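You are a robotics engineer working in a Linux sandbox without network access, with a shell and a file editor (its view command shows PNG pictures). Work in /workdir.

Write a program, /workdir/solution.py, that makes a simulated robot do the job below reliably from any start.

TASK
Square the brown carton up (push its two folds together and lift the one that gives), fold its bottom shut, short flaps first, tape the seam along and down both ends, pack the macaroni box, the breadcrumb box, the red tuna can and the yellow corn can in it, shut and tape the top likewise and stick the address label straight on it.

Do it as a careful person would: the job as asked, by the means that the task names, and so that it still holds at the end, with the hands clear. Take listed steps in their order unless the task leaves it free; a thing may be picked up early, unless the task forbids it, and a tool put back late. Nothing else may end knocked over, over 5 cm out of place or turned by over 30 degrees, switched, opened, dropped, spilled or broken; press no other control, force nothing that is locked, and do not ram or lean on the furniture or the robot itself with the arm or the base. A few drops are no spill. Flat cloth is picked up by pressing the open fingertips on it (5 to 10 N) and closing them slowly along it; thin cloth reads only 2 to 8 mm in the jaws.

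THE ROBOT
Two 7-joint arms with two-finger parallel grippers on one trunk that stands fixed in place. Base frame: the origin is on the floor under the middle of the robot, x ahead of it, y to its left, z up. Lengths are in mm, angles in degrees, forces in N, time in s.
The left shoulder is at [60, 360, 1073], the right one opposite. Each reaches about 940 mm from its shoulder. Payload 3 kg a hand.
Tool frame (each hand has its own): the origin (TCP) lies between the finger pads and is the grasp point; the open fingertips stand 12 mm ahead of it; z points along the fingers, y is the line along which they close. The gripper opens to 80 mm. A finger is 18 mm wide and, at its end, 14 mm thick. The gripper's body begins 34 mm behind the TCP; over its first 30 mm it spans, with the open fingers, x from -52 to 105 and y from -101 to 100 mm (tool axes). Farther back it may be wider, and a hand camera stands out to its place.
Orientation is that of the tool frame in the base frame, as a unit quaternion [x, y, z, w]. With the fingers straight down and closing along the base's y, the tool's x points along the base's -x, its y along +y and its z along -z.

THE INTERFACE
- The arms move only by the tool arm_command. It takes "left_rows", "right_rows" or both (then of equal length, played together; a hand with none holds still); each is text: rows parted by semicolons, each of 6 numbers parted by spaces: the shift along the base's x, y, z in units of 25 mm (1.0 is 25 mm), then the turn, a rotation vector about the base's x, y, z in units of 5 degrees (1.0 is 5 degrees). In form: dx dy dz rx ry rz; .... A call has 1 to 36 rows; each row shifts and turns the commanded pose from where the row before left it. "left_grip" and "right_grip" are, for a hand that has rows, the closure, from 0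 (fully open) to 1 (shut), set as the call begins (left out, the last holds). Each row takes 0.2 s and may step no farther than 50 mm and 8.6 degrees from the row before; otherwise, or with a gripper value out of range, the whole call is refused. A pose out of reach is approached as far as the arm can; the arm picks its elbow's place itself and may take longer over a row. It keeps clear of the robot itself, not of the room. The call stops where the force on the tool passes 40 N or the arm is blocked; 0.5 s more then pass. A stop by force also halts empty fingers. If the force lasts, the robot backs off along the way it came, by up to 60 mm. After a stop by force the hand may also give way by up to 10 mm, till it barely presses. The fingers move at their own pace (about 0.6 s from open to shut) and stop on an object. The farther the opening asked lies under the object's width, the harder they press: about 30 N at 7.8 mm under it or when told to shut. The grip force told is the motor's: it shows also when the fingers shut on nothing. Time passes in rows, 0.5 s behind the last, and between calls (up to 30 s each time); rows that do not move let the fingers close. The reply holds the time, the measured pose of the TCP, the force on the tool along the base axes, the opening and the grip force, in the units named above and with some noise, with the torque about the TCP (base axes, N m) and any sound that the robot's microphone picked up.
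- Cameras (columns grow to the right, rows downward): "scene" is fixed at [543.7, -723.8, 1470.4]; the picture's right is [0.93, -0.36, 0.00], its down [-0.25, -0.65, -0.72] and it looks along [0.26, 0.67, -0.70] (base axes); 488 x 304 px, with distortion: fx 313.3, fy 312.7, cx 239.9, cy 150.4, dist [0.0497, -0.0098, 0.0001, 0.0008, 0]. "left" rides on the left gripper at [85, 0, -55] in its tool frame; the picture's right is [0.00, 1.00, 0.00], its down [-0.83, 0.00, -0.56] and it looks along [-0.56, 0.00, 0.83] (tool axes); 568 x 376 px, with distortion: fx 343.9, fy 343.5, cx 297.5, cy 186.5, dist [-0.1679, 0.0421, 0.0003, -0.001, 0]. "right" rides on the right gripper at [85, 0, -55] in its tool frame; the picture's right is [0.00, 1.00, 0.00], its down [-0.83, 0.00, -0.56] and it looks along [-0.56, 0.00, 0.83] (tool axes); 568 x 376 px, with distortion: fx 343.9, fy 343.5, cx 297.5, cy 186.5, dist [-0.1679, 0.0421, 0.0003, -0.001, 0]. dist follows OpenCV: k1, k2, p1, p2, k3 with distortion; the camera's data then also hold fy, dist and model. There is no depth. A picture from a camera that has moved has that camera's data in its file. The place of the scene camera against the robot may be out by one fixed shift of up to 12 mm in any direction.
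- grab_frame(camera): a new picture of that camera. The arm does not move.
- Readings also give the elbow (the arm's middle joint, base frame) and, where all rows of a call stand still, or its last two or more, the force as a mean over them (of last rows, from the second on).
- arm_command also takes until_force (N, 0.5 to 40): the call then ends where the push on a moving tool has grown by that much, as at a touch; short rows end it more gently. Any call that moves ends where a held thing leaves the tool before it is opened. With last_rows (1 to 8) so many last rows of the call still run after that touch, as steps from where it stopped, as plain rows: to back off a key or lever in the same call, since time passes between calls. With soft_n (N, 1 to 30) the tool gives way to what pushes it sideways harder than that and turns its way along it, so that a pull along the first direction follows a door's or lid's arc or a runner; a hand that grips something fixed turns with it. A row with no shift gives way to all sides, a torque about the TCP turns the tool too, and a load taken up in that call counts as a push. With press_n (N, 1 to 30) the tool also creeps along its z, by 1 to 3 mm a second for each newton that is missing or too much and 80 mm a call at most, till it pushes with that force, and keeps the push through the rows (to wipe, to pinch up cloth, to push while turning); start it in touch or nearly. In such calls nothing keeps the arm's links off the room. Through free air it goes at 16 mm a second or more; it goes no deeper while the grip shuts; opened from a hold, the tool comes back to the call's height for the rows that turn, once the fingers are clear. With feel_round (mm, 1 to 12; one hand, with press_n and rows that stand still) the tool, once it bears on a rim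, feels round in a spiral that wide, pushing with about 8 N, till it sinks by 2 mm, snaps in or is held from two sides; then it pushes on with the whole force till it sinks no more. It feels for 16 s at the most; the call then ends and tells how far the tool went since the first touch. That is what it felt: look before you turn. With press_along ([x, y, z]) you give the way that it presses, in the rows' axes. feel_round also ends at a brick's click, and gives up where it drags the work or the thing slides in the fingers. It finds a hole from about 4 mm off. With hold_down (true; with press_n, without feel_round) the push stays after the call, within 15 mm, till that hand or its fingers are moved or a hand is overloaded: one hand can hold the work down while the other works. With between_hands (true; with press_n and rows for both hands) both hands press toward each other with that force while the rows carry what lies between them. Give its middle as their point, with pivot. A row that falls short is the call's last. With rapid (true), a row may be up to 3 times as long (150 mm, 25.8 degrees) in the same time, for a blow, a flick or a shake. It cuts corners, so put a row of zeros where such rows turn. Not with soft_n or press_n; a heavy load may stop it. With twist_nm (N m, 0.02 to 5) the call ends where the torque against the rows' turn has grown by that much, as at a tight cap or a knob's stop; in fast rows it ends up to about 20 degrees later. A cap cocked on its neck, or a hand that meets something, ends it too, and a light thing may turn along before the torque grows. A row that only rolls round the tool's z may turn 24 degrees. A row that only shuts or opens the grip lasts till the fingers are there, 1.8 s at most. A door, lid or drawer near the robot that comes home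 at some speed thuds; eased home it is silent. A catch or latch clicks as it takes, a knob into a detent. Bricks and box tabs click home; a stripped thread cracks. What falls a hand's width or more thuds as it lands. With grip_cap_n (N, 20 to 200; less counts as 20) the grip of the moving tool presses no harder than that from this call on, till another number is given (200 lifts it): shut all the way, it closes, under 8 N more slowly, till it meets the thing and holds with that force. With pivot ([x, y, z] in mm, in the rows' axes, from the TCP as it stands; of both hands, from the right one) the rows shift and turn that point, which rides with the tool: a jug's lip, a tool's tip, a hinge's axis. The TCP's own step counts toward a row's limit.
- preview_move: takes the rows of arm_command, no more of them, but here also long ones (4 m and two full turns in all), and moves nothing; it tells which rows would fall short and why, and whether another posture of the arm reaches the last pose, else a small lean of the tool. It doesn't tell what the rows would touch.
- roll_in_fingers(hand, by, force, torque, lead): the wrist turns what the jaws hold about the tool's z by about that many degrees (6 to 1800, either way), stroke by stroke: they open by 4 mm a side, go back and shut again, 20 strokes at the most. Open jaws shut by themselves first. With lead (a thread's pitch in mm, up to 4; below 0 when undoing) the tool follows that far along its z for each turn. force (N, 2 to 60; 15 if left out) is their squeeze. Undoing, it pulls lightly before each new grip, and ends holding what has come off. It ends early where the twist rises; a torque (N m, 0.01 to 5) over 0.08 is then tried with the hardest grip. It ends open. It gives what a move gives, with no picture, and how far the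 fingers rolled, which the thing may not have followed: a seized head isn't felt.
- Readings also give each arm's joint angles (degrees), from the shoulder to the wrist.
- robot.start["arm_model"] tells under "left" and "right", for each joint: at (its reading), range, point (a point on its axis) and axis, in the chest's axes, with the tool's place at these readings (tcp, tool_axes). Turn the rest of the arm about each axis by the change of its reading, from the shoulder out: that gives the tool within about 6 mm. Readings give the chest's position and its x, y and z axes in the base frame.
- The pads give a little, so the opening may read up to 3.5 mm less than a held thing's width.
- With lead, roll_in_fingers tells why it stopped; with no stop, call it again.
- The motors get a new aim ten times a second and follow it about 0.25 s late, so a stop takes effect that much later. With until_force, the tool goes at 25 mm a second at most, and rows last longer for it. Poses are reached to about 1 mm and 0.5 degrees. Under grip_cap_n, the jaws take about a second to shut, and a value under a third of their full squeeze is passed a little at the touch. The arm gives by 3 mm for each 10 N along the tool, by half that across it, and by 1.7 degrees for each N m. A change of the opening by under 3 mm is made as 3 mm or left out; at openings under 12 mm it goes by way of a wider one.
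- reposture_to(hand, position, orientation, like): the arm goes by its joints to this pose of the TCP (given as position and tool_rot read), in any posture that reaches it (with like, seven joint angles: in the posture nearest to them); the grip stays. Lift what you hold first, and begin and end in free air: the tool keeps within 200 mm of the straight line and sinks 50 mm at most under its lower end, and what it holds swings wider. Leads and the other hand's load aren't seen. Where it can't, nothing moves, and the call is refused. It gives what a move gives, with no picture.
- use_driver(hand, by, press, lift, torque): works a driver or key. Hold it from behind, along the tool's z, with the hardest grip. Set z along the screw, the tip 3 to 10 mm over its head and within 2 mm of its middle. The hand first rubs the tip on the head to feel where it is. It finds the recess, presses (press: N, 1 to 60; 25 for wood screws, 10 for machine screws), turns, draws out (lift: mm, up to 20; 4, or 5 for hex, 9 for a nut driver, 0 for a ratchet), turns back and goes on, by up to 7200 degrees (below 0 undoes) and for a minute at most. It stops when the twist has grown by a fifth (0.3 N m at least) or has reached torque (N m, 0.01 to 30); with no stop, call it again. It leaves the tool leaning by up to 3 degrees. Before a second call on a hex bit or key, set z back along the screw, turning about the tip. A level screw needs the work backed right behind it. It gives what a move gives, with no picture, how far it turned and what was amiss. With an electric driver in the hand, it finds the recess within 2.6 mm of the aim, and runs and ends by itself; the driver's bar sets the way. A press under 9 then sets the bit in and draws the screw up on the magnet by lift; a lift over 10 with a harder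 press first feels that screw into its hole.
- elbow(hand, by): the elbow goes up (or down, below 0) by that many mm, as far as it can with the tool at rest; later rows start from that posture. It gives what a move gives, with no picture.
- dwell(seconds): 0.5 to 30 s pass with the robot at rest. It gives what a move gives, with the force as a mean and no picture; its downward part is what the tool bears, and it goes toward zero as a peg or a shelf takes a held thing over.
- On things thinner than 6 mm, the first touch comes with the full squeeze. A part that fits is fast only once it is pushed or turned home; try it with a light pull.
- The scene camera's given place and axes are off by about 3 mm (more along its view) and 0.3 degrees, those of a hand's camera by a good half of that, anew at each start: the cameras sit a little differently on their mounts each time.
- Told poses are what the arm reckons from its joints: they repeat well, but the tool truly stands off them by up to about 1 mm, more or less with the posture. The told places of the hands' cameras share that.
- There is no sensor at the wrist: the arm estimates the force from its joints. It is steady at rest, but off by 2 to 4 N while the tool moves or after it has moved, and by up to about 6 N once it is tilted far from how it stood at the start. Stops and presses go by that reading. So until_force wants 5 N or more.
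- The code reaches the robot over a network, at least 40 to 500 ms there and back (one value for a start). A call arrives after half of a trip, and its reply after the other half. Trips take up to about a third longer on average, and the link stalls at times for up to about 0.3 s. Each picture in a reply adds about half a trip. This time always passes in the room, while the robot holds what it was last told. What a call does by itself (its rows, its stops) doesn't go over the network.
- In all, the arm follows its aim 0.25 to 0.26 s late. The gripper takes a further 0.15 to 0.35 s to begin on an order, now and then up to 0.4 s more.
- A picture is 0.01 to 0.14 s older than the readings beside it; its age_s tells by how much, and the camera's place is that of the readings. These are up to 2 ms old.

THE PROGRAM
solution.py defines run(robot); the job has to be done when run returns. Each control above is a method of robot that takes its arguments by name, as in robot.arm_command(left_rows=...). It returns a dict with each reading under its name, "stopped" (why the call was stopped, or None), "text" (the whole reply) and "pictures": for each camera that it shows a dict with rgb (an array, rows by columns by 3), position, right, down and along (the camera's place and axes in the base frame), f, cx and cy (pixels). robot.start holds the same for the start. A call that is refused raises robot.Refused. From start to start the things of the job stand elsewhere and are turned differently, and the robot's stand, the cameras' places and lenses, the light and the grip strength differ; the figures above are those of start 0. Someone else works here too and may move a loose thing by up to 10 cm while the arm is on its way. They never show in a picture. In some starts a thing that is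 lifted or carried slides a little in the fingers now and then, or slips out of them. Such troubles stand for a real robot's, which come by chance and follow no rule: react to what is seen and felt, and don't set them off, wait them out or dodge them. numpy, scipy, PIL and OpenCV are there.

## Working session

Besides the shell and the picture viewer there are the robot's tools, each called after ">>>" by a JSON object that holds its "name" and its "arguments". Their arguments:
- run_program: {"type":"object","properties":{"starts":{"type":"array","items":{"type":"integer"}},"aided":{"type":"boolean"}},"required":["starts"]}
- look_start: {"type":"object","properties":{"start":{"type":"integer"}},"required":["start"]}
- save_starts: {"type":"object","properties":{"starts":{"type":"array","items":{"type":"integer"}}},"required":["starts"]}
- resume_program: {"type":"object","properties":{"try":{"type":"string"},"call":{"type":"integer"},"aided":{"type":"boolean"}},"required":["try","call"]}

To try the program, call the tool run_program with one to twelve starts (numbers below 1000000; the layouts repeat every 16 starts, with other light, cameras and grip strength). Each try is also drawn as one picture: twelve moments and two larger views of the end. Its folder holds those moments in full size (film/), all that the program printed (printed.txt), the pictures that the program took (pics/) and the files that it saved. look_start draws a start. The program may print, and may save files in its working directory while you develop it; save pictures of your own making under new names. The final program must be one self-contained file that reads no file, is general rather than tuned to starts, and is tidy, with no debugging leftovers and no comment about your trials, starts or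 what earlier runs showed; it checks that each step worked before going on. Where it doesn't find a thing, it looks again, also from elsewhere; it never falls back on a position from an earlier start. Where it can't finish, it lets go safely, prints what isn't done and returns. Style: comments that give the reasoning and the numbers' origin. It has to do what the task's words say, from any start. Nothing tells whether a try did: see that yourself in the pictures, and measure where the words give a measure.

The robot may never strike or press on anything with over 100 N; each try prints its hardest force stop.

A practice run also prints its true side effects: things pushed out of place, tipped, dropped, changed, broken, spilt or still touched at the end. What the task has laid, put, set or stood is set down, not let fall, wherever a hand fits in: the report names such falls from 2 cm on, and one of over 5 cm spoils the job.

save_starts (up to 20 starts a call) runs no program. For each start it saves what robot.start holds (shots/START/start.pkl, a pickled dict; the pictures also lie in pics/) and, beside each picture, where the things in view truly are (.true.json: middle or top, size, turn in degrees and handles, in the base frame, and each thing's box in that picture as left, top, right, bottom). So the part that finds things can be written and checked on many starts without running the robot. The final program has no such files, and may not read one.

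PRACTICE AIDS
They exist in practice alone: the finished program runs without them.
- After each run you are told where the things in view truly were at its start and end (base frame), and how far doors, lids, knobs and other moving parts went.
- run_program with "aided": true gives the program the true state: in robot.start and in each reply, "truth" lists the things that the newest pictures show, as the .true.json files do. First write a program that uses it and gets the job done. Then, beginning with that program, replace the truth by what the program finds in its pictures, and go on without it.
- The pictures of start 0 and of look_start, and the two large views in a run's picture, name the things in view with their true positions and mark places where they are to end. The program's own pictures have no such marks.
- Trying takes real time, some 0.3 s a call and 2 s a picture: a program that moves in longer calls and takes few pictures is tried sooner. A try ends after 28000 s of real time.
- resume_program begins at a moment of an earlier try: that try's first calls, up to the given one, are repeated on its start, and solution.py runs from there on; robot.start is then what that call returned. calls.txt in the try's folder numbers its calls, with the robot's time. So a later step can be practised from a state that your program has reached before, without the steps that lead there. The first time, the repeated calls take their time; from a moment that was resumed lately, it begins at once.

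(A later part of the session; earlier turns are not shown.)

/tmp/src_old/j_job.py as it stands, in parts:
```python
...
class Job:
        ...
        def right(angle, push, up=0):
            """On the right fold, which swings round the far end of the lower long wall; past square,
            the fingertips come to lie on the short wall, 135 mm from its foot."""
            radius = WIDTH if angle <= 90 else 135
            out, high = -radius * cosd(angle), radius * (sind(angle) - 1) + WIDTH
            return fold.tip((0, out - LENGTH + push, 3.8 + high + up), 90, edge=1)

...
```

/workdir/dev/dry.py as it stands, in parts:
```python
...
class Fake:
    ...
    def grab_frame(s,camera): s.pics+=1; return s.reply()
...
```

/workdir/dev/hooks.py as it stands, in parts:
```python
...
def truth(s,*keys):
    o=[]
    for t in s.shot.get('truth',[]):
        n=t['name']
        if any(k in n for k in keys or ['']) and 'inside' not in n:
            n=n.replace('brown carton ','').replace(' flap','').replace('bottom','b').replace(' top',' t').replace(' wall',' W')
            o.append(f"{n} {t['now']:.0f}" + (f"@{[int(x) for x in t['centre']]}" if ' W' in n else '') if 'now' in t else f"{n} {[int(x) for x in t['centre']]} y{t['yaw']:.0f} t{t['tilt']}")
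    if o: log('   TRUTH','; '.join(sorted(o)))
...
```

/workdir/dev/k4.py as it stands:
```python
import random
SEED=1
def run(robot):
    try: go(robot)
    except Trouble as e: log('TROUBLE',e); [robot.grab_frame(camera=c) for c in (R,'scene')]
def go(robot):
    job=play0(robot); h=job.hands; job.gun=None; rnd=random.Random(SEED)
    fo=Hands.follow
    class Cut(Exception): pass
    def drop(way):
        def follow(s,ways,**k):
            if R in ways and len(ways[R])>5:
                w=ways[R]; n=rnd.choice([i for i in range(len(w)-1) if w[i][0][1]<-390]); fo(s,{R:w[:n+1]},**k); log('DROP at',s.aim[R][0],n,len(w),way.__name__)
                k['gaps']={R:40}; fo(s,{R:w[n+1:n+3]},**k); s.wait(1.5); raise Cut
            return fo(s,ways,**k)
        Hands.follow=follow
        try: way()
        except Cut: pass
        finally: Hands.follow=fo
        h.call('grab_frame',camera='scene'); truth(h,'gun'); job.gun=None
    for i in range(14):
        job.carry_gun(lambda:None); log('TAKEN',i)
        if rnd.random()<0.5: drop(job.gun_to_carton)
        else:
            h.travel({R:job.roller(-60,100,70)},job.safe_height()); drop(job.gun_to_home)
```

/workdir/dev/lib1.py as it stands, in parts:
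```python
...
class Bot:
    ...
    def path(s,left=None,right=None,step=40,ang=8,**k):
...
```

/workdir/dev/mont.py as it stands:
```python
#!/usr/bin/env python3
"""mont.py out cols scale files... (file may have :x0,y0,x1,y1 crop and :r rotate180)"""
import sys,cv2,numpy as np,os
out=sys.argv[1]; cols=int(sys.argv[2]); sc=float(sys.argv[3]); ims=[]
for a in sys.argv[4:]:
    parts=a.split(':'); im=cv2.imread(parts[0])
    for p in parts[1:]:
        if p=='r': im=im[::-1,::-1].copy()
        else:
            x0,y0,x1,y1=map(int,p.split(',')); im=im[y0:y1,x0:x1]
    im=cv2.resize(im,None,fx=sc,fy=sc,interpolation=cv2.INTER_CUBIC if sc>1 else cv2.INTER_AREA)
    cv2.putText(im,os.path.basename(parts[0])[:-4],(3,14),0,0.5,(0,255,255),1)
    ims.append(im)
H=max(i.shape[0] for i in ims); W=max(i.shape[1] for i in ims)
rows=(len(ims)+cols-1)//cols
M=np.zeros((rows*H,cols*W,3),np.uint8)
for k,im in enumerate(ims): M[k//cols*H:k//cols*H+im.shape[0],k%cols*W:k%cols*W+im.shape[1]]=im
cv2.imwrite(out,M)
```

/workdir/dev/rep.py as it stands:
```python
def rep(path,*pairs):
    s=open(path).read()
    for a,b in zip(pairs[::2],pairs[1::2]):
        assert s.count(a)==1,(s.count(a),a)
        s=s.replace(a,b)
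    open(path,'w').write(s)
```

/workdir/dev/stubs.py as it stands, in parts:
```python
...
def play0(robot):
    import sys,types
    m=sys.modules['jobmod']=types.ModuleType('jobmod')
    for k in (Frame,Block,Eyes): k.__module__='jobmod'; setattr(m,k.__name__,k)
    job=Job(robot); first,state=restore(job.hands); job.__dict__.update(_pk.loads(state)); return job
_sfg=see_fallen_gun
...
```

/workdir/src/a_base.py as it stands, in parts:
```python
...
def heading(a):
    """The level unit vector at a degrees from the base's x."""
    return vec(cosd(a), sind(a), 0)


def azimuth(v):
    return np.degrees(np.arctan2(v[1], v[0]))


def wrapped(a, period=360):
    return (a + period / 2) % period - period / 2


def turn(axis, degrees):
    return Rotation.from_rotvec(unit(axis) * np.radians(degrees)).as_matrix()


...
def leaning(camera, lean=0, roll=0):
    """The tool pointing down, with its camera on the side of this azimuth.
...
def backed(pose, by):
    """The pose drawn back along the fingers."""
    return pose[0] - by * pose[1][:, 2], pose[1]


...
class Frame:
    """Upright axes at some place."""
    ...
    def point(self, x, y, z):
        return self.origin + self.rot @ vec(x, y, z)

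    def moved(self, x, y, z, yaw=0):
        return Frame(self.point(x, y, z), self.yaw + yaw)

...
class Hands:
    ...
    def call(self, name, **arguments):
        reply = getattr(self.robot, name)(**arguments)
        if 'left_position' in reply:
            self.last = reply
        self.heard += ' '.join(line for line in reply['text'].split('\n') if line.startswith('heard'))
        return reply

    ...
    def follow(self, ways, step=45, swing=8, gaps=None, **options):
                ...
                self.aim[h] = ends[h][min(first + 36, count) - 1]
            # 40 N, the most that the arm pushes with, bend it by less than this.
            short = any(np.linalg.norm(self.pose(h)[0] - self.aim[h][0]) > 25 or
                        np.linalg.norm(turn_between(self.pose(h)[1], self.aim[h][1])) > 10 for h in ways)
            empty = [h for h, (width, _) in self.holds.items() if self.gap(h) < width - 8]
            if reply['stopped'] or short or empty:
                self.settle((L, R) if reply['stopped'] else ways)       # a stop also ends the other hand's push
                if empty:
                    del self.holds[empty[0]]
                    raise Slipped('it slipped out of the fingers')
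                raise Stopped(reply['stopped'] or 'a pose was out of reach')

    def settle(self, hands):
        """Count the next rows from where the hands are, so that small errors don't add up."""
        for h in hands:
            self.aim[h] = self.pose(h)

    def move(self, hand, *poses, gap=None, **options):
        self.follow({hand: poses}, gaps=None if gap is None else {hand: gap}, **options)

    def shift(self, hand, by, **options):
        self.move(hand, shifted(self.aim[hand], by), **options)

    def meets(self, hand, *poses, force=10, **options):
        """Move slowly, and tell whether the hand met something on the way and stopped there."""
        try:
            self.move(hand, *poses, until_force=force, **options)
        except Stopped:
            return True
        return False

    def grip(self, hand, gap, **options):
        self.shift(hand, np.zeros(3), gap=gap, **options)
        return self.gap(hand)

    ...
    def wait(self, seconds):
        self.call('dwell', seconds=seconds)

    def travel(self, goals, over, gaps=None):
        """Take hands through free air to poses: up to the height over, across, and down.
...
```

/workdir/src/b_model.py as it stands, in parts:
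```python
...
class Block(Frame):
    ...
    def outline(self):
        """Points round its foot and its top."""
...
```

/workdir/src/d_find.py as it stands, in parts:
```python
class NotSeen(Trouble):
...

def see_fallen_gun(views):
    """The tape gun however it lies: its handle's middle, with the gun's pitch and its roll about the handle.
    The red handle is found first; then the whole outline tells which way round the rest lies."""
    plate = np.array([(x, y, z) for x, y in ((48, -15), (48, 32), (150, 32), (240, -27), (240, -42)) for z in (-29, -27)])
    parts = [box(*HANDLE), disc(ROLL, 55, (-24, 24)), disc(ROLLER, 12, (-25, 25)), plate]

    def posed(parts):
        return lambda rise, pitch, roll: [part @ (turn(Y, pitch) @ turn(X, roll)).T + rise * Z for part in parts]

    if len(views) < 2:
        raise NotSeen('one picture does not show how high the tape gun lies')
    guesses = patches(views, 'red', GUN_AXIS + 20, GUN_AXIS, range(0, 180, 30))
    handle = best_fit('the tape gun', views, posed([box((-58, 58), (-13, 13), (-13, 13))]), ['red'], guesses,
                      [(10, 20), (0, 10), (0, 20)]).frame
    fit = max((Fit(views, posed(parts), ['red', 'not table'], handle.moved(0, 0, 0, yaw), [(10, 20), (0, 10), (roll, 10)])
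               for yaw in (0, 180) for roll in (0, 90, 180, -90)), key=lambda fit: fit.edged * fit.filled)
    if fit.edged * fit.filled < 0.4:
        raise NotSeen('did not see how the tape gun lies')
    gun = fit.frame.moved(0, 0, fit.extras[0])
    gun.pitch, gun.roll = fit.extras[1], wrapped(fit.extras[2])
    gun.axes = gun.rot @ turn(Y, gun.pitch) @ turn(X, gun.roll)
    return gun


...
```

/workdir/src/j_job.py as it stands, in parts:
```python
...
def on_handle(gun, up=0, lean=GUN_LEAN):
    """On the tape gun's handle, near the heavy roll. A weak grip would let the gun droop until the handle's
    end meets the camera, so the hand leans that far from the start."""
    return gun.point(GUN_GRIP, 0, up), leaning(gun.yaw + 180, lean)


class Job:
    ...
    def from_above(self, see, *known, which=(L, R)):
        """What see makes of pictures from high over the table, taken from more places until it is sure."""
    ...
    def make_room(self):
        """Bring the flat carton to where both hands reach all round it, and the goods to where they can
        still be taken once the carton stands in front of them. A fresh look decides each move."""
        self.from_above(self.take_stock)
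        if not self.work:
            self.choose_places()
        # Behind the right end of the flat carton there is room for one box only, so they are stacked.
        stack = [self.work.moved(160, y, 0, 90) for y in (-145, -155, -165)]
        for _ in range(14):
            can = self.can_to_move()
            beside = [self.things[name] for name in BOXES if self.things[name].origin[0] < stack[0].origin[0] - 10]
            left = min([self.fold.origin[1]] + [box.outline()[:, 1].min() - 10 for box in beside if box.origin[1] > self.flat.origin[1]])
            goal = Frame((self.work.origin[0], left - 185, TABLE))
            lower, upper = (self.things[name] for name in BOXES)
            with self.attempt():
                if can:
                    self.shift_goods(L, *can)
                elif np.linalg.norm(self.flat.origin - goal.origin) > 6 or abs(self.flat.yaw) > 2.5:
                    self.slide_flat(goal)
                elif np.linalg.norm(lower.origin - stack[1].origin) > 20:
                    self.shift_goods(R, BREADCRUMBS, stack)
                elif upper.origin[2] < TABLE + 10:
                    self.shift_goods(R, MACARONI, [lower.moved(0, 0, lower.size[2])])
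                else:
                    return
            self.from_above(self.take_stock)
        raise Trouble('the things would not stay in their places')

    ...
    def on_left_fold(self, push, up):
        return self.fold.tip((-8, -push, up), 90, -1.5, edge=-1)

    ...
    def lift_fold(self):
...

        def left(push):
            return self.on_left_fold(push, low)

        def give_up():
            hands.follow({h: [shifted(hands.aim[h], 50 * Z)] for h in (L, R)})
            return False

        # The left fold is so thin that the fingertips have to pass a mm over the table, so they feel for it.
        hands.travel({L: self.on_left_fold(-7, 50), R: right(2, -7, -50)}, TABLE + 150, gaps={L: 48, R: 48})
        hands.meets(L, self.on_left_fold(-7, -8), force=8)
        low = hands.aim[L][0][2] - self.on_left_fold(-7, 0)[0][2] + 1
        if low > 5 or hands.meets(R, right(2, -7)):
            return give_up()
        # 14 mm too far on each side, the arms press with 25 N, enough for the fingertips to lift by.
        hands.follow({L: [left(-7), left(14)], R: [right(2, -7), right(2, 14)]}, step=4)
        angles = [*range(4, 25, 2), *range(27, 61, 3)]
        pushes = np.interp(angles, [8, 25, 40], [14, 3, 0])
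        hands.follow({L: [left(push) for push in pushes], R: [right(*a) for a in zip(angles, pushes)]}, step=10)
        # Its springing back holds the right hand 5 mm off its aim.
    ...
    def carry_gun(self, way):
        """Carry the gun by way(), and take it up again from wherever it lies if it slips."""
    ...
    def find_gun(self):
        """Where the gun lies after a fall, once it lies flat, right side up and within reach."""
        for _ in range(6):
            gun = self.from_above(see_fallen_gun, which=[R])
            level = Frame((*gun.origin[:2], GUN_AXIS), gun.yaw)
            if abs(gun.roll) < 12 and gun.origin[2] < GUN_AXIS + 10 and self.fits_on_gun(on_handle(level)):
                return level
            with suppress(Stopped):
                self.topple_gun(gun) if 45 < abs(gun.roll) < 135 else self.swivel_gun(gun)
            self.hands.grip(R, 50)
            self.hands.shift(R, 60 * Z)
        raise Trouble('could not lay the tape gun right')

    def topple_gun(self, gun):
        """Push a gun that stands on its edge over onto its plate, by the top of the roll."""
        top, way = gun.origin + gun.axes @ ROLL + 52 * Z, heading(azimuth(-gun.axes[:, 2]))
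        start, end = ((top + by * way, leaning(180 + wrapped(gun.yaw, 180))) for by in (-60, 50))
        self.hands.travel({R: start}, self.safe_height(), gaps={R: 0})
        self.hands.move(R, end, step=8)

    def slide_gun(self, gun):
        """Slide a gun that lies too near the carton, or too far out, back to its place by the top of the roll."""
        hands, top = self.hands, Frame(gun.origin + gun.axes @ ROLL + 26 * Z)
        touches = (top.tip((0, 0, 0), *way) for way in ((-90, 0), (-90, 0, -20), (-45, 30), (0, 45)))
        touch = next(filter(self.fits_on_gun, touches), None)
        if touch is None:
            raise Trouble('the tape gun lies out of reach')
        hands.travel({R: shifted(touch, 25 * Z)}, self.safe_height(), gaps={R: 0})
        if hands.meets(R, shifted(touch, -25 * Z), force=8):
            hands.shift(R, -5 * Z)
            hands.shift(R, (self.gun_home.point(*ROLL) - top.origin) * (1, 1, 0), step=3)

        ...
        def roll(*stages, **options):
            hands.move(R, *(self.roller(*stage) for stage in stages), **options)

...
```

```bash
cd /workdir && cat > /tmp/e.py <<'EOF'
import sys; sys.path.insert(0,'dev')
from rep import rep
rep('src/j_job.py',
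"""        # The left fold is so thin that the fingertips have to pass a mm over the table, so they feel for it.
        hands.travel({L: self.on_left_fold(-7, 50), R: right(2, -7, -50)}, TABLE + 150, gaps={L: 48, R: 48})
        hands.meets(L, self.on_left_fold(-7, -8), force=8)
""",
"""        # The left fold is so thin that the fingertips have to pass a mm over the table, so they feel for it:
        # at 6 mm a second, since the table doesn't give.
        hands.travel({L: self.on_left_fold(-7, 20), R: right(2, -7, -50)}, TABLE + 150, gaps={L: 48, R: 48})
        hands.meets(L, self.on_left_fold(-7, -8), force=8, step=1.2)
""",
"""            left = min([self.fold.origin[1]] + [box.outline()[:, 1].min() - 10 for box in beside if box.origin[1] > self.flat.origin[1]])
""",
"""            left = min([self.fold.origin[1]] + [thing.outline()[:, 1].min() - 10 for thing in beside
                                                if thing.origin[1] > self.flat.origin[1]])
""")
rep('src/a_base.py',
"""                    del self.holds[empty[0]]
""",
"""                    del self.holds[empty[0]]
                    print('The %s hand has lost what it held.' % empty[0])
""")
EOF
python3 /tmp/e.py && dev/b k4.py 63_107 s7
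```

```text
063_start107 MARK s7 call 145 real 456
```

>>> {"name": "resume_program", "arguments": {"try": "063_start107", "call": 145, "aided": true}}

```text
start 107: the program ran to its end; ended at 668 s after 157 calls; force stops 0; side effects: none; picture: runs/086_start107/film.png
truly, at the start (base frame, mm): brown carton middle [723.0, -125.0, 752.0], turned -90.0 degrees; macaroni box middle [917.0, -98.0, 770.0], turned 162.0 degrees; brown carton inside top [678.0, -125.0, 828.0], turned -90.0 degrees; breadcrumb box middle [922.0, -239.0, 767.0], turned 145.0 degrees; red tuna can middle [578.0, 109.0, 769.0], turned 2.0 degrees; yellow corn can middle [645.0, 199.0, 771.0], turned 38.0 degrees; address label middle [848.0, 145.0, 825.0], turned -90.0 degrees; brown carton back bottom flap middle [634.0, -275.0, 761.0], turned to 0.0 degrees (shut 90.0, open 0.0); brown carton front bottom flap middle [634.0, -125.0, 752.0], turned to 0.0 degrees (shut 90.0, open 0.0); brown carton right bottom flap middle [638.0, -310.0, 754.0], turned to -0.0 degrees (shut 90.0, open 0.0); brown carton left bottom flap middle [638.0, -90.0, 758.0], turned to 0.0 degrees (shut 90.0, open 0.0); brown carton back wall middle [723.0, -275.0, 761.0], turned to 178.0 degrees (shut 90.0, open 0.0); brown carton right wall middle [723.0, -311.0, 754.0], turned to 2.0 degrees (shut 90.0, open 0.0); brown carton left wall middle [723.0, -90.0, 758.0], turned to 2.0 degrees (shut 90.0, open 0.0); brown carton back top flap middle [812.0, -275.0, 761.0], turned to 0.0 degrees (shut 90.0, open 0.0); brown carton right top flap middle [808.0, -310.0, 754.0], turned to -0.0 degrees (shut 90.0, open 0.0)
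truly, at the end (base frame, mm): macaroni box middle [833.0, -247.0, 804.0], turned -83.0 degrees; brown carton inside top [663.0, -93.0, 921.0], turned 18.0 degrees; breadcrumb box middle [829.0, -250.0, 767.0], turned -85.0 degrees; red tuna can middle [578.0, 109.0, 769.0], turned 2.0 degrees; yellow corn can middle [645.0, 199.0, 771.0], turned 38.0 degrees; address label middle [848.0, 145.0, 825.0], turned -90.0 degrees; red tape gun middle [786.0, -611.0, 796.0], turned -2.0 degrees; wooden linen tray middle [804.0, -775.0, 767.0], turned -92.0 degrees; brown carton back wall middle [646.0, -18.0, 876.0], turned to 92.6 degrees (shut 90.0, open 0.0); red tea towel middle [759.0, -964.0, 771.0], its own corners [[655.0, -1019.0, 751.0], [751.0, -969.0, 751.0], [837.0, -1033.0, 751.0], [765.0, -922.0, 751.0]], 20% lying open; brown carton back bottom flap middle [658.0, -55.0, 927.0], turned to 90.1 degrees (shut 90.0, open 0.0); brown carton left wall middle [560.0, -126.0, 876.0], turned to 87.4 degrees (shut 90.0, open 0.0); brown carton back top flap middle [646.0, -19.0, 788.0], turned to 1.4 degrees (shut 90.0, open 0.0); brown carton front bottom flap middle [675.0, -130.0, 927.0], turned to 90.1 degrees (shut 90.0, open 0.0); brown carton right wall middle [773.0, -58.0, 876.0], turned to 87.4 degrees (shut 90.0, open 0.0)
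truly, parts that move: brown carton back bottom flap turns from 90 (shut) to 0 (open) degrees: 0 at the start, 0 to 90.1 on the way, 90.1 at the end; brown carton front bottom flap turns from 90 (shut) to 0 (open) degrees: 0 at the start, 0 to 90.1 on the way, 90.1 at the end; brown carton right bottom flap turns from 90 (shut) to 0 (open) degrees: -0 at the start, -0 to 89.8 on the way, 89.8 at the end; brown carton left bottom flap turns from 90 (shut) to 0 (open) degrees: 0 at the start, 0 to 89.8 on the way, 89.8 at the end; brown carton back wall turns from 90 (shut) to 0 (open) degrees: 178 at the start, 92.6 to 178 on the way, 92.6 at the end; brown carton right wall turns from 90 (shut) to 0 (open) degrees: 2 at the start, 2 to 87.4 on the way, 87.4 at the end; brown carton left wall turns from 90 (shut) to 0 (open) degrees: 2 at the start, 2 to 87.4 on the way, 87.4 at the end; brown carton back top flap turns from 90 (shut) to 0 (open) degrees: 0 at the start, 0 to 1.4 on the way, 1.4 at the end
```

```bash
cd /workdir && W=130 dev/g 086 | grep "DROP\|TROUB\|SEE fallen \[\|NOT did\|stopped\|out of reach\|slide\|topple\|TAKEN" | sed 's/ q [-0-9 ]*/ /' | cut -c1-120
```

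```text
SEE fallen [ 692.6 -641.   801.8] y37.2 p6.7 r-6.9 ERR [0.6 4.  0.8] -0.8 tilt 9
SEE fallen [ 610.4 -509.8  777.4] y-4.9 p-0.1 r1.3 ERR [ 4.4  0.2 -1.6] 0.1 tilt 0
TAKEN 0
DROP at [ 663.1 -454.7 1077. ] 0 16 gun_to_carton
SEE fallen [ 703.7 -497.6  779.8] y16.9 p0.5 r-0.3 
TAKEN 1
DROP at [ 771.  -411.8 1092.6] 3 17 gun_to_carton
SEE fallen [ 690.8 -461.   777.2] y0.1 p-0.2 r1.8 
TAKEN 2
DROP at [ 713.1 -481.4 1077. ] 14 16 gun_to_home
SEE fallen [ 649.6 -506.1  777.8] y364.0 p0.0 r1.0 ERR [ 3.6  0.9 -1.2] -0.0 tilt 0
TAKEN 3
DROP at [ 694.2 -432.6 1095.5] 12 16 gun_to_home
SEE fallen [ 602.4 -382.8  775.3] y48.3 p-0.1 r176.4 
SEE fallen [ 615.2 -514.   777.6] y-6.1 p-0.0 r0.9 ERR [ 4.2  0.  -1.4] -0.1 tilt 0
TAKEN 4
DROP at [ 667.3 -456.1 1077. ] 0 16 gun_to_carton
SEE fallen [ 697.1 -473.   778.5] y23.7 p-1.9 r-4.0 
TAKEN 5
DROP at [ 713.1 -481.4 1077. ] 14 16 gun_to_home
SEE fallen [ 659.8 -489.1  778. ] y8.0 p0.1 r1.0 ERR [ 2.8  0.9 -1. ] 0.0 tilt 0
TAKEN 6
DROP at [ 713.3 -475.8 1077. ] 0 17 gun_to_carton
SEE fallen [ 694.3 -462.6  778.6] y-3.6 p0.2 r1.5 
TAKEN 7
DROP at [ 703.7 -457.  1086.2] 13 16 gun_to_home
SEE fallen [ 699.9 -610.8  762. ] y-3.4 p-9.0 r79.8 
#298 t666 r topple_gu:1528 e55.1/0.3 803.6 -667.5 912.9 F -1.7 0.6 -0.3 g0.0 right hand out of reach, appr
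#300 t668 r find_gun:1521 e29.3/0.1 801.5 -667.1 943.7 F -1.2 0.6 0.5 g50.0 right hand out of reach, appro
TROUBLE a pose was out of reach
```

```bash
cd /workdir && grep -n "^#29[0-9] " runs/086_start107/log.txt | cut -c1-90 | tail -12; tail -12 runs/086_start107/calls.txt | tr '\n' ';'; cat > /tmp/e.py <<'EOF'
import sys; sys.path.insert(0,'dev')
from rep import rep
rep('src/j_job.py',
"""        \"\"\"Push a gun that stands on its edge over onto its plate, by the top of the roll.\"\"\"
        top, way = gun.origin + gun.axes @ ROLL + 52 * Z, heading(azimuth(-gun.axes[:, 2]))
        start, end = ((top + by * way, leaning(180 + wrapped(gun.yaw, 180))) for by in (-60, 50))
""",
"""        \"\"\"Push a gun that stands on its edge over onto its plate, by the top of the roll. Leaning adds to the reach.\"\"\"
        top, way = gun.origin + gun.axes @ ROLL + 42 * Z, heading(azimuth(-gun.axes[:, 2]))
        start, end = (Frame(top + by * way, wrapped(gun.yaw, 180)).tip((0, 0, 0), 180, -30) for by in (-55, 40))
""",
"""            self.hands.grip(R, 50)
            self.hands.shift(R, 60 * Z)
        raise""",
"""            with suppress(Stopped):
                self.hands.grip(R, 50)
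                self.hands.move(R, backed(self.hands.aim[R], 60))
        raise""")
EOF
python3 /tmp/e.py; sed -e 's/SEED=1/SEED=2/; s/job.gun=None; rnd/job.gun=None; h.settle((L,R)); rnd/; s/w\[i\]\[0\]\[1\]<-390/w[i][0][1]<-300/; s/range(14)/range(10)/' dev/k4.py > dev/k5.py; dev/b k5.py 63_107 s7
```

```text
216:#290 t651 r gun_to_ho:1581 e1.7/0.4 704.0 -457.8 1087.6 F -2.4 -0.2 -2.7 T -0.07 -0.02
218:#291 t653 r gun_to_ho:1581 e1.0/0.3 713.3 -482.0 814.8 F -1.6 -0.1 -0.6 T 0.03 -0.47 0
219:#293 pic scene
221:#294 t659 r from_abov:897 e1.3/0.3 590.5 -381.0 1130.7 F -1.4 -0.4 0.4 T 0.06 -0.49 0.
222:#295 pic right
225:#296 t661 r from_abov:897 e0.3/0.3 499.7 -519.9 1129.9 F 0.3 0.5 -0.1 T -0.05 -0.19 0.
226:#297 pic right
229:#298 t666 r topple_gu:1528 e55.1/0.3 803.6 -667.5 912.9 F -1.7 0.6 -0.3 T -0.24 -0.34 
230:#299 t667 r find_gun:1520 e0.5/0.0 803.6 -667.6 913.4 F -1.3 0.6 0.3 T -0.23 -0.26 0.2
291 653.0 s arm_command;292 655.1 s dwell;293 655.3 s grab_frame;294 658.7 s arm_command;295 658.8 s grab_frame;296 660.7 s arm_command;297 660.8 s grab_frame;298 665.6 s arm_command;299 666.8 s arm_command;300 667.9 s arm_command;301 668.0 s grab_frame;302 668.1 s grab_frame;063_start107 MARK s7 call 145 real 456
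```

>>> {"name": "resume_program", "arguments": {"try": "086_start107", "call": 292, "aided": true}}

```text
start 107: the program ran to its end; ended at 667 s after 13 calls; force stops 0; side effects: none; picture: runs/087_start107/film.png
truly, at the start (base frame, mm): brown carton middle [723.0, -125.0, 752.0], turned -90.0 degrees; macaroni box middle [917.0, -98.0, 770.0], turned 162.0 degrees; brown carton inside top [678.0, -125.0, 828.0], turned -90.0 degrees; breadcrumb box middle [922.0, -239.0, 767.0], turned 145.0 degrees; red tuna can middle [578.0, 109.0, 769.0], turned 2.0 degrees; yellow corn can middle [645.0, 199.0, 771.0], turned 38.0 degrees; address label middle [848.0, 145.0, 825.0], turned -90.0 degrees; brown carton back bottom flap middle [634.0, -275.0, 761.0], turned to 0.0 degrees (shut 90.0, open 0.0); brown carton front bottom flap middle [634.0, -125.0, 752.0], turned to 0.0 degrees (shut 90.0, open 0.0); brown carton right bottom flap middle [638.0, -310.0, 754.0], turned to -0.0 degrees (shut 90.0, open 0.0); brown carton left bottom flap middle [638.0, -90.0, 758.0], turned to 0.0 degrees (shut 90.0, open 0.0); brown carton back wall middle [723.0, -275.0, 761.0], turned to 178.0 degrees (shut 90.0, open 0.0); brown carton right wall middle [723.0, -311.0, 754.0], turned to 2.0 degrees (shut 90.0, open 0.0); brown carton left wall middle [723.0, -90.0, 758.0], turned to 2.0 degrees (shut 90.0, open 0.0); brown carton back top flap middle [812.0, -275.0, 761.0], turned to 0.0 degrees (shut 90.0, open 0.0); brown carton right top flap middle [808.0, -310.0, 754.0], turned to -0.0 degrees (shut 90.0, open 0.0)
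truly, at the end (base frame, mm): brown carton middle [671.0, -211.0, 876.0], turned 3.0 degrees; macaroni box middle [833.0, -247.0, 804.0], turned -83.0 degrees; breadcrumb box middle [829.0, -250.0, 767.0], turned -85.0 degrees; red tuna can middle [578.0, 109.0, 769.0], turned 2.0 degrees; yellow corn can middle [645.0, 199.0, 771.0], turned 38.0 degrees; address label middle [848.0, 145.0, 825.0], turned -90.0 degrees; red tape gun middle [676.0, -490.0, 777.0], turned 55.0 degrees; brown carton front bottom flap middle [669.0, -172.0, 927.0], turned to 90.1 degrees (shut 90.0, open 0.0); brown carton left bottom flap middle [597.0, -139.0, 923.0], turned to 89.8 degrees (shut 90.0, open 0.0); brown carton front top flap middle [671.0, -210.0, 788.0], turned to 0.5 degrees (shut 90.0, open 0.0); brown carton back bottom flap middle [673.0, -95.0, 927.0], turned to 90.1 degrees (shut 90.0, open 0.0); brown carton right wall middle [783.0, -129.0, 876.0], turned to 87.4 degrees (shut 90.0, open 0.0); brown carton back wall middle [671.0, -57.0, 876.0], turned to 92.6 degrees (shut 90.0, open 0.0); brown carton left wall middle [559.0, -139.0, 876.0], turned to 87.4 degrees (shut 90.0, open 0.0); brown carton right top flap middle [783.0, -129.0, 792.0], turned to -0.0 degrees (shut 90.0, open 0.0); brown carton left top flap middle [559.0, -139.0, 792.0], turned to 0.0 degrees (shut 90.0, open 0.0)
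truly, parts that move: brown carton back bottom flap turns from 90 (shut) to 0 (open) degrees: 0 at the start, 0 to 90.1 on the way, 90.1 at the end; brown carton front bottom flap turns from 90 (shut) to 0 (open) degrees: 0 at the start, 0 to 90.1 on the way, 90.1 at the end; brown carton right bottom flap turns from 90 (shut) to 0 (open) degrees: -0 at the start, -0 to 89.8 on the way, 89.8 at the end; brown carton left bottom flap turns from 90 (shut) to 0 (open) degrees: 0 at the start, 0 to 89.8 on the way, 89.8 at the end; brown carton back wall turns from 90 (shut) to 0 (open) degrees: 178 at the start, 92.6 to 178 on the way, 92.6 at the end; brown carton right wall turns from 90 (shut) to 0 (open) degrees: 2 at the start, 2 to 87.4 on the way, 87.4 at the end; brown carton left wall turns from 90 (shut) to 0 (open) degrees: 2 at the start, 2 to 87.4 on the way, 87.4 at the end; brown carton back top flap turns from 90 (shut) to 0 (open) degrees: 0 at the start, 0 to 1.4 on the way, 1.4 at the end
The right hand has lost what it held.
```

```bash
cd /workdir && W=170 dev/g 087 | sed 's/ q [-0-9 ]*/ /' | cut -c1-150 | tail -22; ls runs/087_start107/pics | grep png | tail -8 | tr '\n' ' '; python3 dev/mont.py /tmp/m.png 2 1 $(ls runs/087_start107/pics/*.png | tail -2)
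```

```text
#146 t652 r from_abov:897 e0.1/0.2 590.1 -380.0 1130.0 F -1.2 0.0 0.5 g80.0 
   TRUE red tape gun [744, -432, 779] y-11 t0
SEE fallen NOT one picture does not show how high the tape gun lies
#148 t654 r from_abov:897 e0.7/0.3 500.0 -520.6 1129.6 F -1.4 0.4 0.5 g80.0 
SEE fallen [ 653.8 -431.9  774.9] y349.2 p-0.5 r1.4 
#150 t659 r close_in:910 e1.0/0.5 709.4 -441.6 879.1 F -1.6 -0.2 0.3 g80.0 
   TRUE red tape gun [744, -432, 779] y-11 t0
SEE gun  [ 650.7 -431.4  779. ] y349.0 [35.4] q0.99/0.99/192 ERR [ 1.7 -0.4  0. ] 0.0
#152 t660 r take_gun:1499 e1.4/0.2 705.6 -442.5 820.3 F -1.2 0.8 0.4 g60.0 
#153 t662 r take_gun:1500 e1.3/0.1 705.9 -443.1 779.7 F -1.4 0.1 -0.1 g60.0 
#154 t664 r take_gun:1500 e1.2/0.2 705.8 -443.0 779.7 F -1.1 0.1 0.1 g22.0 
#155 t665 r take_gun:1501 e0.5/0.2 705.2 -442.2 814.2 F -2.3 0.1 -4.0 g22.0 
TAKEN 0
#156 t667 r  e349.2/102.2 703.6 -439.4 1077.6 F -1.5 0.1 0.0 g0.0 heard: thud | stopped in row 7 (right hand): the held thing left the tool; the comm
TROUBLE it slipped out of the fingers
340_right.png 342_right.png 344_right.png 350_right.png 351_scene.png 
```

View /tmp/m.png

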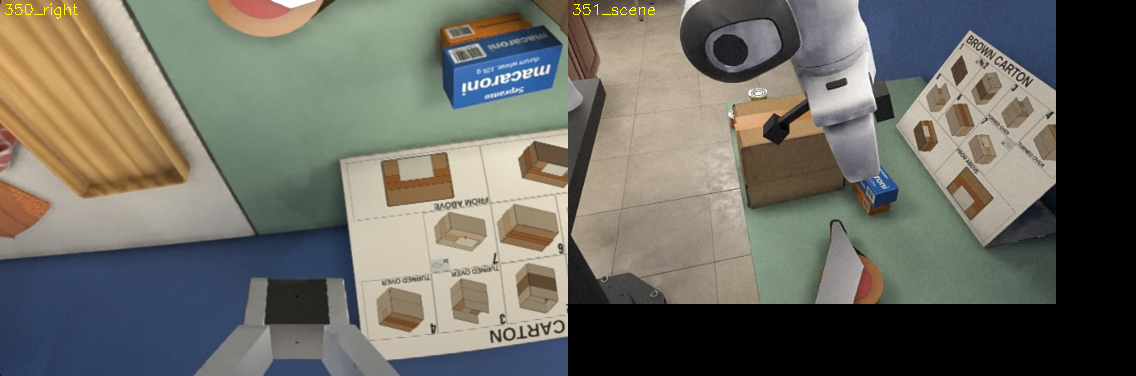

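```bash
cd /workdir && cat > dev/k6.py <<'EOF'
def run(robot):
    try: go(robot)
    except Trouble as e: log('TROUBLE',e); [robot.grab_frame(camera=c) for c in (R,'scene')]
def go(robot):
    job=play0(robot); h=job.hands; job.gun=None; h.settle((L,R))
    def edge(y,roll):
        g=turn(Y,-9)@turn(X,roll); rot=g@leaning(180,GUN_LEAN); p=vec(660,y,880)+g@vec(GUN_GRIP,0,0)
        h.travel({R:(p+30*Z,rot)},950); h.move(R,(p,rot)); log('DROP edge',y,roll); h.grip(R,70); h.move(R,backed(h.aim[R],40)); h.wait(1.5)
    def near(y,yaw):
        g=Frame((630,y,GUN_AXIS),yaw); h.travel({R:on_handle(g,190)},950); log('DROP near',y,yaw); h.grip(R,70); h.wait(1.5)
    for i,(f,a) in enumerate([(edge,(-470,80)),(near,(-290,-15)),(edge,(-480,85)),(near,(-280,-25)),(edge,(-450,75)),(near,(-300,-10)),(edge,(-470,90))]):
        job.carry_gun(lambda:f(*a)); h.call('grab_frame',camera='scene'); truth(h,'gun'); job.gun=None
    job.carry_gun(job.gun_to_home)
EOF
dev/b k6.py 63_107 s7
```

```text
063_start107 MARK s7 call 145 real 456
```

>>> {"name": "resume_program", "arguments": {"try": "063_start107", "call": 145, "aided": true}}

```text
start 107: the program ran to its end; ended at 557 s after 85 calls; force stops 0; side effects: none; picture: runs/088_start107/film.png
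truly, at the start (base frame, mm): brown carton middle [723.0, -125.0, 752.0], turned -90.0 degrees; macaroni box middle [917.0, -98.0, 770.0], turned 162.0 degrees; brown carton inside top [678.0, -125.0, 828.0], turned -90.0 degrees; breadcrumb box middle [922.0, -239.0, 767.0], turned 145.0 degrees; red tuna can middle [578.0, 109.0, 769.0], turned 2.0 degrees; yellow corn can middle [645.0, 199.0, 771.0], turned 38.0 degrees; address label middle [848.0, 145.0, 825.0], turned -90.0 degrees; brown carton back bottom flap middle [634.0, -275.0, 761.0], turned to 0.0 degrees (shut 90.0, open 0.0); brown carton front bottom flap middle [634.0, -125.0, 752.0], turned to 0.0 degrees (shut 90.0, open 0.0); brown carton right bottom flap middle [638.0, -310.0, 754.0], turned to -0.0 degrees (shut 90.0, open 0.0); brown carton left bottom flap middle [638.0, -90.0, 758.0], turned to 0.0 degrees (shut 90.0, open 0.0); brown carton back wall middle [723.0, -275.0, 761.0], turned to 178.0 degrees (shut 90.0, open 0.0); brown carton right wall middle [723.0, -311.0, 754.0], turned to 2.0 degrees (shut 90.0, open 0.0); brown carton left wall middle [723.0, -90.0, 758.0], turned to 2.0 degrees (shut 90.0, open 0.0); brown carton back top flap middle [812.0, -275.0, 761.0], turned to 0.0 degrees (shut 90.0, open 0.0); brown carton right top flap middle [808.0, -310.0, 754.0], turned to -0.0 degrees (shut 90.0, open 0.0)
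truly, at the end (base frame, mm): brown carton middle [686.0, -172.0, 876.0], turned 14.0 degrees; macaroni box middle [827.0, -270.0, 804.0], turned -94.0 degrees; brown carton inside top [668.0, -97.0, 921.0], turned 14.0 degrees; breadcrumb box middle [826.0, -272.0, 767.0], turned -91.0 degrees; red tuna can middle [578.0, 109.0, 769.0], turned 2.0 degrees; yellow corn can middle [645.0, 199.0, 771.0], turned 38.0 degrees; address label middle [848.0, 145.0, 825.0], turned -90.0 degrees; brown carton left top flap middle [562.0, -123.0, 792.0], turned to 0.0 degrees (shut 90.0, open 0.0); brown carton left wall middle [562.0, -123.0, 876.0], turned to 87.4 degrees (shut 90.0, open 0.0); brown carton left bottom flap middle [600.0, -116.0, 923.0], turned to 89.8 degrees (shut 90.0, open 0.0); red tape gun middle [627.0, -231.0, 777.0], turned 5.0 degrees; brown carton front top flap middle [686.0, -171.0, 788.0], turned to 1.1 degrees (shut 90.0, open 0.0); brown carton front bottom flap middle [677.0, -135.0, 927.0], turned to 90.1 degrees (shut 90.0, open 0.0); brown carton back top flap middle [656.0, -22.0, 788.0], turned to 1.4 degrees (shut 90.0, open 0.0); brown carton back wall middle [655.0, -21.0, 876.0], turned to 92.6 degrees (shut 90.0, open 0.0); brown carton back bottom flap middle [665.0, -58.0, 927.0], turned to 90.1 degrees (shut 90.0, open 0.0)
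truly, parts that move: brown carton back bottom flap turns from 90 (shut) to 0 (open) degrees: 0 at the start, 0 to 90.1 on the way, 90.1 at the end; brown carton front bottom flap turns from 90 (shut) to 0 (open) degrees: 0 at the start, 0 to 90.1 on the way, 90.1 at the end; brown carton right bottom flap turns from 90 (shut) to 0 (open) degrees: -0 at the start, -0 to 89.8 on the way, 89.8 at the end; brown carton left bottom flap turns from 90 (shut) to 0 (open) degrees: 0 at the start, 0 to 89.8 on the way, 89.8 at the end; brown carton back wall turns from 90 (shut) to 0 (open) degrees: 178 at the start, 92.6 to 178 on the way, 92.6 at the end; brown carton right wall turns from 90 (shut) to 0 (open) degrees: 2 at the start, 2 to 87.4 on the way, 87.4 at the end; brown carton left wall turns from 90 (shut) to 0 (open) degrees: 2 at the start, 2 to 87.4 on the way, 87.4 at the end; brown carton back top flap turns from 90 (shut) to 0 (open) degrees: 0 at the start, 0 to 1.4 on the way, 1.4 at the end
```

```bash
cd /workdir && W=130 dev/g 088 | grep "DROP\|TROUB\|SEE fallen \[\|NOT did\|stopped\|out of reach\|slide\|topple\|TAKEN" | sed 's/ q [-0-9 ]*/ /' | cut -c1-120
```

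```text
SEE fallen [ 693.3 -641.6  801. ] y37.3 p6.6 r-7.3 ERR [1.3 3.4 0. ] -0.7 tilt 9
SEE fallen [ 610.7 -509.7  777.6] y-4.9 p-0.0 r1.0 ERR [ 3.7  0.3 -1.4] 0.1 tilt 0
DROP edge -470 80
SEE fallen [ 533.4 -220.9  764.4] y181.8 p10.3 r172.2 
#179 t442 r slide_gun:1539 e0.7/0.3 407.9 -198.0 808.0 F -1.0 0.2 0.7 g0.0 
#180 t445 r slide_gun:1540 e1.0/0.2 408.5 -199.3 758.9 F -0.4 -0.4 2.9 g0.0 
SEE fallen [ 531.3 -224.4  770.3] y182.7 p10.1 r125.0 
#187 t460 r topple_gu:1529 e1.4/0.2 401.9 -159.6 821.7 F -2.1 0.9 1.8 g0.0 
#188 t463 r topple_gu:1530 e1.0/0.3 394.2 -256.3 821.7 F -2.6 0.5 1.3 g0.0 
#191 t468 r from_abov:897 e49.1/0.3 364.8 -257.9 1050.9 F -2.6 1.0 0.8 g49.5 right hand out of reach, 
SEE fallen [ 531.7 -223.8  770.3] y181.3 p11.9 r124.4 
#197 t486 r topple_gu:1529 e0.7/0.2 404.8 -157.5 817.7 F -1.2 0.2 1.7 g0.0 
#198 t490 r topple_gu:1530 e0.5/0.2 392.9 -251.2 817.7 F -2.0 1.2 1.0 g0.0 
#201 t495 r from_abov:897 e52.7/0.2 362.8 -251.7 1047.3 F -3.4 0.4 0.4 g49.5 right hand out of reach,
SEE fallen [ 533.  -221.5  765.5] y180.1 p13.5 r171.6 
#207 t513 r slide_gun:1539 e0.9/0.2 409.5 -195.2 802.0 F -0.7 0.4 0.6 g0.0 
#208 t515 r slide_gun:1540 e0.5/0.2 409.9 -195.6 752.6 F -0.1 0.3 2.0 g0.0 
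SEE fallen [ 533.9 -221.2  764.4] y182.4 p9.9 r172.2 
#217 t534 r slide_gun:1539 e0.7/0.5 408.7 -200.2 809.8 F -1.0 0.3 0.1 g0.0 
#218 t537 r slide_gun:1540 e0.3/0.3 408.0 -200.1 759.6 F -1.3 0.3 1.4 g0.0 
SEE fallen [ 532.9 -222.1  765.9] y182.1 p10.7 r172.3 
#225 t552 r slide_gun:1539 e0.8/0.2 408.2 -200.9 809.0 F 0.2 0.3 0.4 g0.0 
#226 t554 r slide_gun:1540 e0.4/0.2 407.6 -200.3 759.2 F -1.4 0.5 0.8 g0.0 
TROUBLE could not lay the tape gun right
```

```bash
cd /workdir && ls runs/088_start107/pics | grep png | tail -22 | tr '\n' ' '; grep -n "DROP" -A14 runs/088_start107/log.txt | cut -c1-100 | grep "pic\|TRUTH\|SEE" | head; f=$(ls runs/088_start107/pics/*.png | tail -4); python3 dev/mont.py /tmp/m.png 2 1 $f
```

```text
180_right.png 182_right.png 184_right.png 196_right.png 198_right.png 200_right.png 211_scene.png 213_right.png 215_right.png 221_right.png 224_right.png 232_right.png 235_right.png 243_right.png 246_right.png 254_right.png 256_right.png 263_right.png 265_right.png 270_right.png 271_scene.png 39-#174 pic scene
40-   TRUTH red tape gun [761, -510, 870] y2 t90
42-#176 pic right
43-   TRUTH address label [848, 145, 825] y-90 t0; back W 93@[655, -21, 876]; back b 90; back t 1; b
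44-SEE fallen NOT one picture does not show how high the tape gun lies
46-#178 pic right
47-   TRUTH address label [848, 145, 825] y-90 t0; back W 93@[655, -21, 876]; back b 90; back t 1; b
48-SEE fallen [ 533.4 -220.9  764.4] y181.8 p10.3 r172.2 
```

View /tmp/m.png

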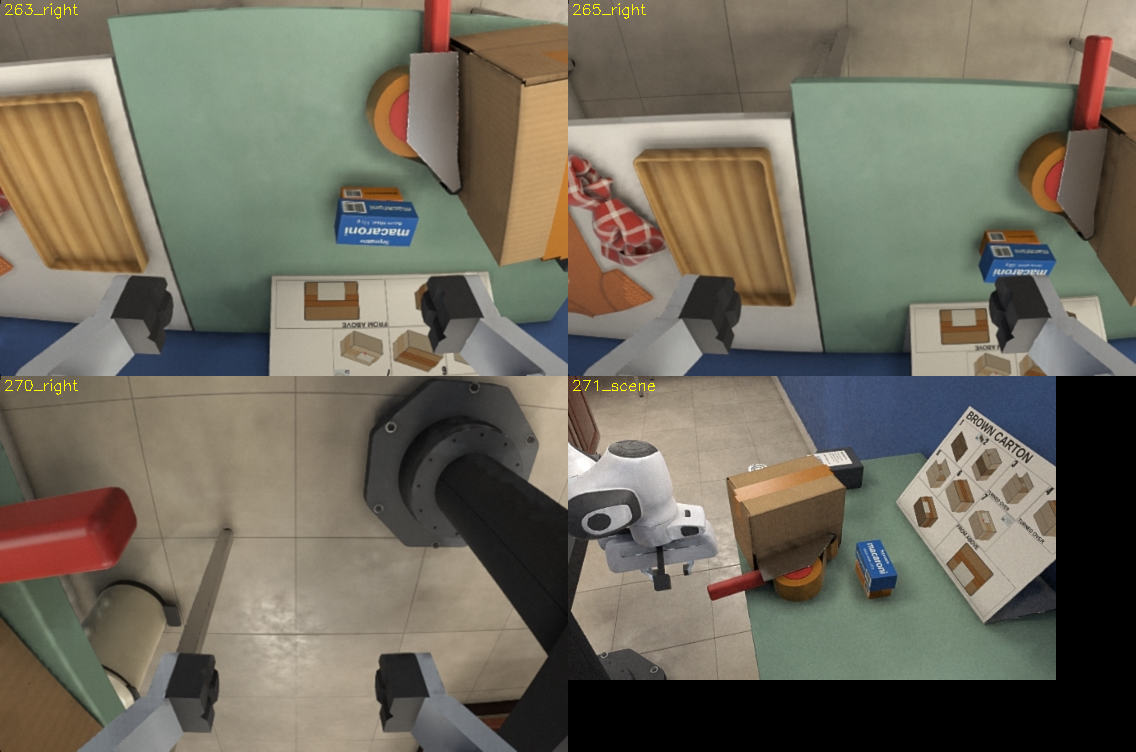

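```bash
cd /workdir && cat > /tmp/e.py <<'EOF'
import sys; sys.path.insert(0,'dev')
from rep import rep
rep('src/d_find.py',
"def see_fallen_gun(views):","def see_fallen_gun(views, near_edge):",
"""    The red handle is found first; then the whole outline tells which way round the rest lies.\"\"\"""",
"""    The red handle is found first; then the whole outline tells which way round the rest lies. The heavy roll
    can't hang over the table's edge.\"\"\"""",
"""    fit = max((Fit(views, posed(parts), ['red', 'not table'], handle.moved(0, 0, 0, yaw), [(10, 20), (0, 10), (roll, 10)])
               for yaw in (0, 180) for roll in (0, 90, 180, -90)), key=lambda fit: fit.edged * fit.filled)
    if fit.edged * fit.filled < 0.4:
""",
"""    ways = [way for way in (handle, handle.moved(0, 0, 0, 180)) if way.point(ROLL[0], 0, 0)[0] > near_edge]
    fit = max((Fit(views, posed(parts), ['red', 'not table'], way, [(10, 20), (0, 10), (roll, 10)])
               for way in ways for roll in (0, 90, 180, -90)), key=lambda fit: fit.edged * fit.filled, default=None)
    if not fit or fit.edged * fit.filled < 0.4:
""")
rep('src/j_job.py',
"self.from_above(see_fallen_gun, which=[R])","self.from_above(see_fallen_gun, self.near_edge, which=[R])",
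"((-90, 0), (-90, 0, -20), (-45, 30), (0, 45))","((-90, 0), (-90, -25), (-90, -25, 20), (-45, 30), (0, 45))")
rep('dev/stubs.py',"def see_fallen_gun(views):\n    try: g=_sfg(views)","def see_fallen_gun(views,e):\n    try: g=_sfg(views,e)")
EOF
python3 /tmp/e.py; sed -i 's/\[(edge,(-470,80)),(near/[(near/; s/(edge,(-480,85))/(edge,(-520,85))/; s/(edge,(-450,75))/(edge,(-540,95))/; s/(edge,(-470,90))/(edge,(-530,70))/' dev/k6.py; dev/b k6.py 63_107 s7
```

```text
063_start107 MARK s7 call 145 real 456
```

>>> {"name": "resume_program", "arguments": {"try": "088_start107", "call": 175, "aided": true}}

```text
start 107: the program ran to its end; ended at 642 s after 106 calls; force stops 0; side effects: none; picture: runs/089_start107/film.png
truly, at the start (base frame, mm): brown carton middle [723.0, -125.0, 752.0], turned -90.0 degrees; macaroni box middle [917.0, -98.0, 770.0], turned 162.0 degrees; brown carton inside top [678.0, -125.0, 828.0], turned -90.0 degrees; breadcrumb box middle [922.0, -239.0, 767.0], turned 145.0 degrees; red tuna can middle [578.0, 109.0, 769.0], turned 2.0 degrees; yellow corn can middle [645.0, 199.0, 771.0], turned 38.0 degrees; address label middle [848.0, 145.0, 825.0], turned -90.0 degrees; brown carton back bottom flap middle [634.0, -275.0, 761.0], turned to 0.0 degrees (shut 90.0, open 0.0); brown carton front bottom flap middle [634.0, -125.0, 752.0], turned to 0.0 degrees (shut 90.0, open 0.0); brown carton right bottom flap middle [638.0, -310.0, 754.0], turned to -0.0 degrees (shut 90.0, open 0.0); brown carton left bottom flap middle [638.0, -90.0, 758.0], turned to 0.0 degrees (shut 90.0, open 0.0); brown carton back wall middle [723.0, -275.0, 761.0], turned to 178.0 degrees (shut 90.0, open 0.0); brown carton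 right wall middle [723.0, -311.0, 754.0], turned to 2.0 degrees (shut 90.0, open 0.0); brown carton left wall middle [723.0, -90.0, 758.0], turned to 2.0 degrees (shut 90.0, open 0.0); brown carton back top flap middle [812.0, -275.0, 761.0], turned to 0.0 degrees (shut 90.0, open 0.0); brown carton right top flap middle [808.0, -310.0, 754.0], turned to -0.0 degrees (shut 90.0, open 0.0)
truly, at the end (base frame, mm): brown carton middle [693.0, -158.0, 876.0], turned 16.0 degrees; macaroni box middle [829.0, -270.0, 804.0], turned -95.0 degrees; brown carton inside top [671.0, -84.0, 921.0], turned 16.0 degrees; breadcrumb box middle [827.0, -272.0, 767.0], turned -91.0 degrees; red tuna can middle [578.0, 109.0, 769.0], turned 2.0 degrees; yellow corn can middle [645.0, 199.0, 771.0], turned 38.0 degrees; address label middle [848.0, 145.0, 825.0], turned -90.0 degrees; red tape gun middle [755.0, -571.0, 789.0], turned 64.0 degrees; wooden linen tray middle [805.0, -767.0, 767.0], turned -91.0 degrees; brown carton back wall middle [655.0, -9.0, 876.0], turned to 92.6 degrees (shut 90.0, open 0.0); brown carton back bottom flap middle [666.0, -45.0, 927.0], turned to 90.1 degrees (shut 90.0, open 0.0); brown carton left bottom flap middle [604.0, -106.0, 923.0], turned to 89.8 degrees (shut 90.0, open 0.0); brown carton left wall middle [567.0, -115.0, 876.0], turned to 87.4 degrees (shut 90.0, open 0.0); brown carton back top flap middle [655.0, -10.0, 788.0], turned to 1.4 degrees (shut 90.0, open 0.0); brown carton front bottom flap middle [682.0, -121.0, 927.0], turned to 90.1 degrees (shut 90.0, open 0.0); brown carton right wall middle [781.0, -52.0, 876.0], turned to 87.4 degrees (shut 90.0, open 0.0)
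truly, parts that move: brown carton back bottom flap turns from 90 (shut) to 0 (open) degrees: 0 at the start, 0 to 90.1 on the way, 90.1 at the end; brown carton front bottom flap turns from 90 (shut) to 0 (open) degrees: 0 at the start, 0 to 90.1 on the way, 90.1 at the end; brown carton right bottom flap turns from 90 (shut) to 0 (open) degrees: -0 at the start, -0 to 89.8 on the way, 89.8 at the end; brown carton left bottom flap turns from 90 (shut) to 0 (open) degrees: 0 at the start, 0 to 89.8 on the way, 89.8 at the end; brown carton back wall turns from 90 (shut) to 0 (open) degrees: 178 at the start, 92.6 to 178 on the way, 92.6 at the end; brown carton right wall turns from 90 (shut) to 0 (open) degrees: 2 at the start, 2 to 87.4 on the way, 87.4 at the end; brown carton left wall turns from 90 (shut) to 0 (open) degrees: 2 at the start, 2 to 87.4 on the way, 87.4 at the end; brown carton back top flap turns from 90 (shut) to 0 (open) degrees: 0 at the start, 0 to 1.4 on the way, 1.4 at the end
```

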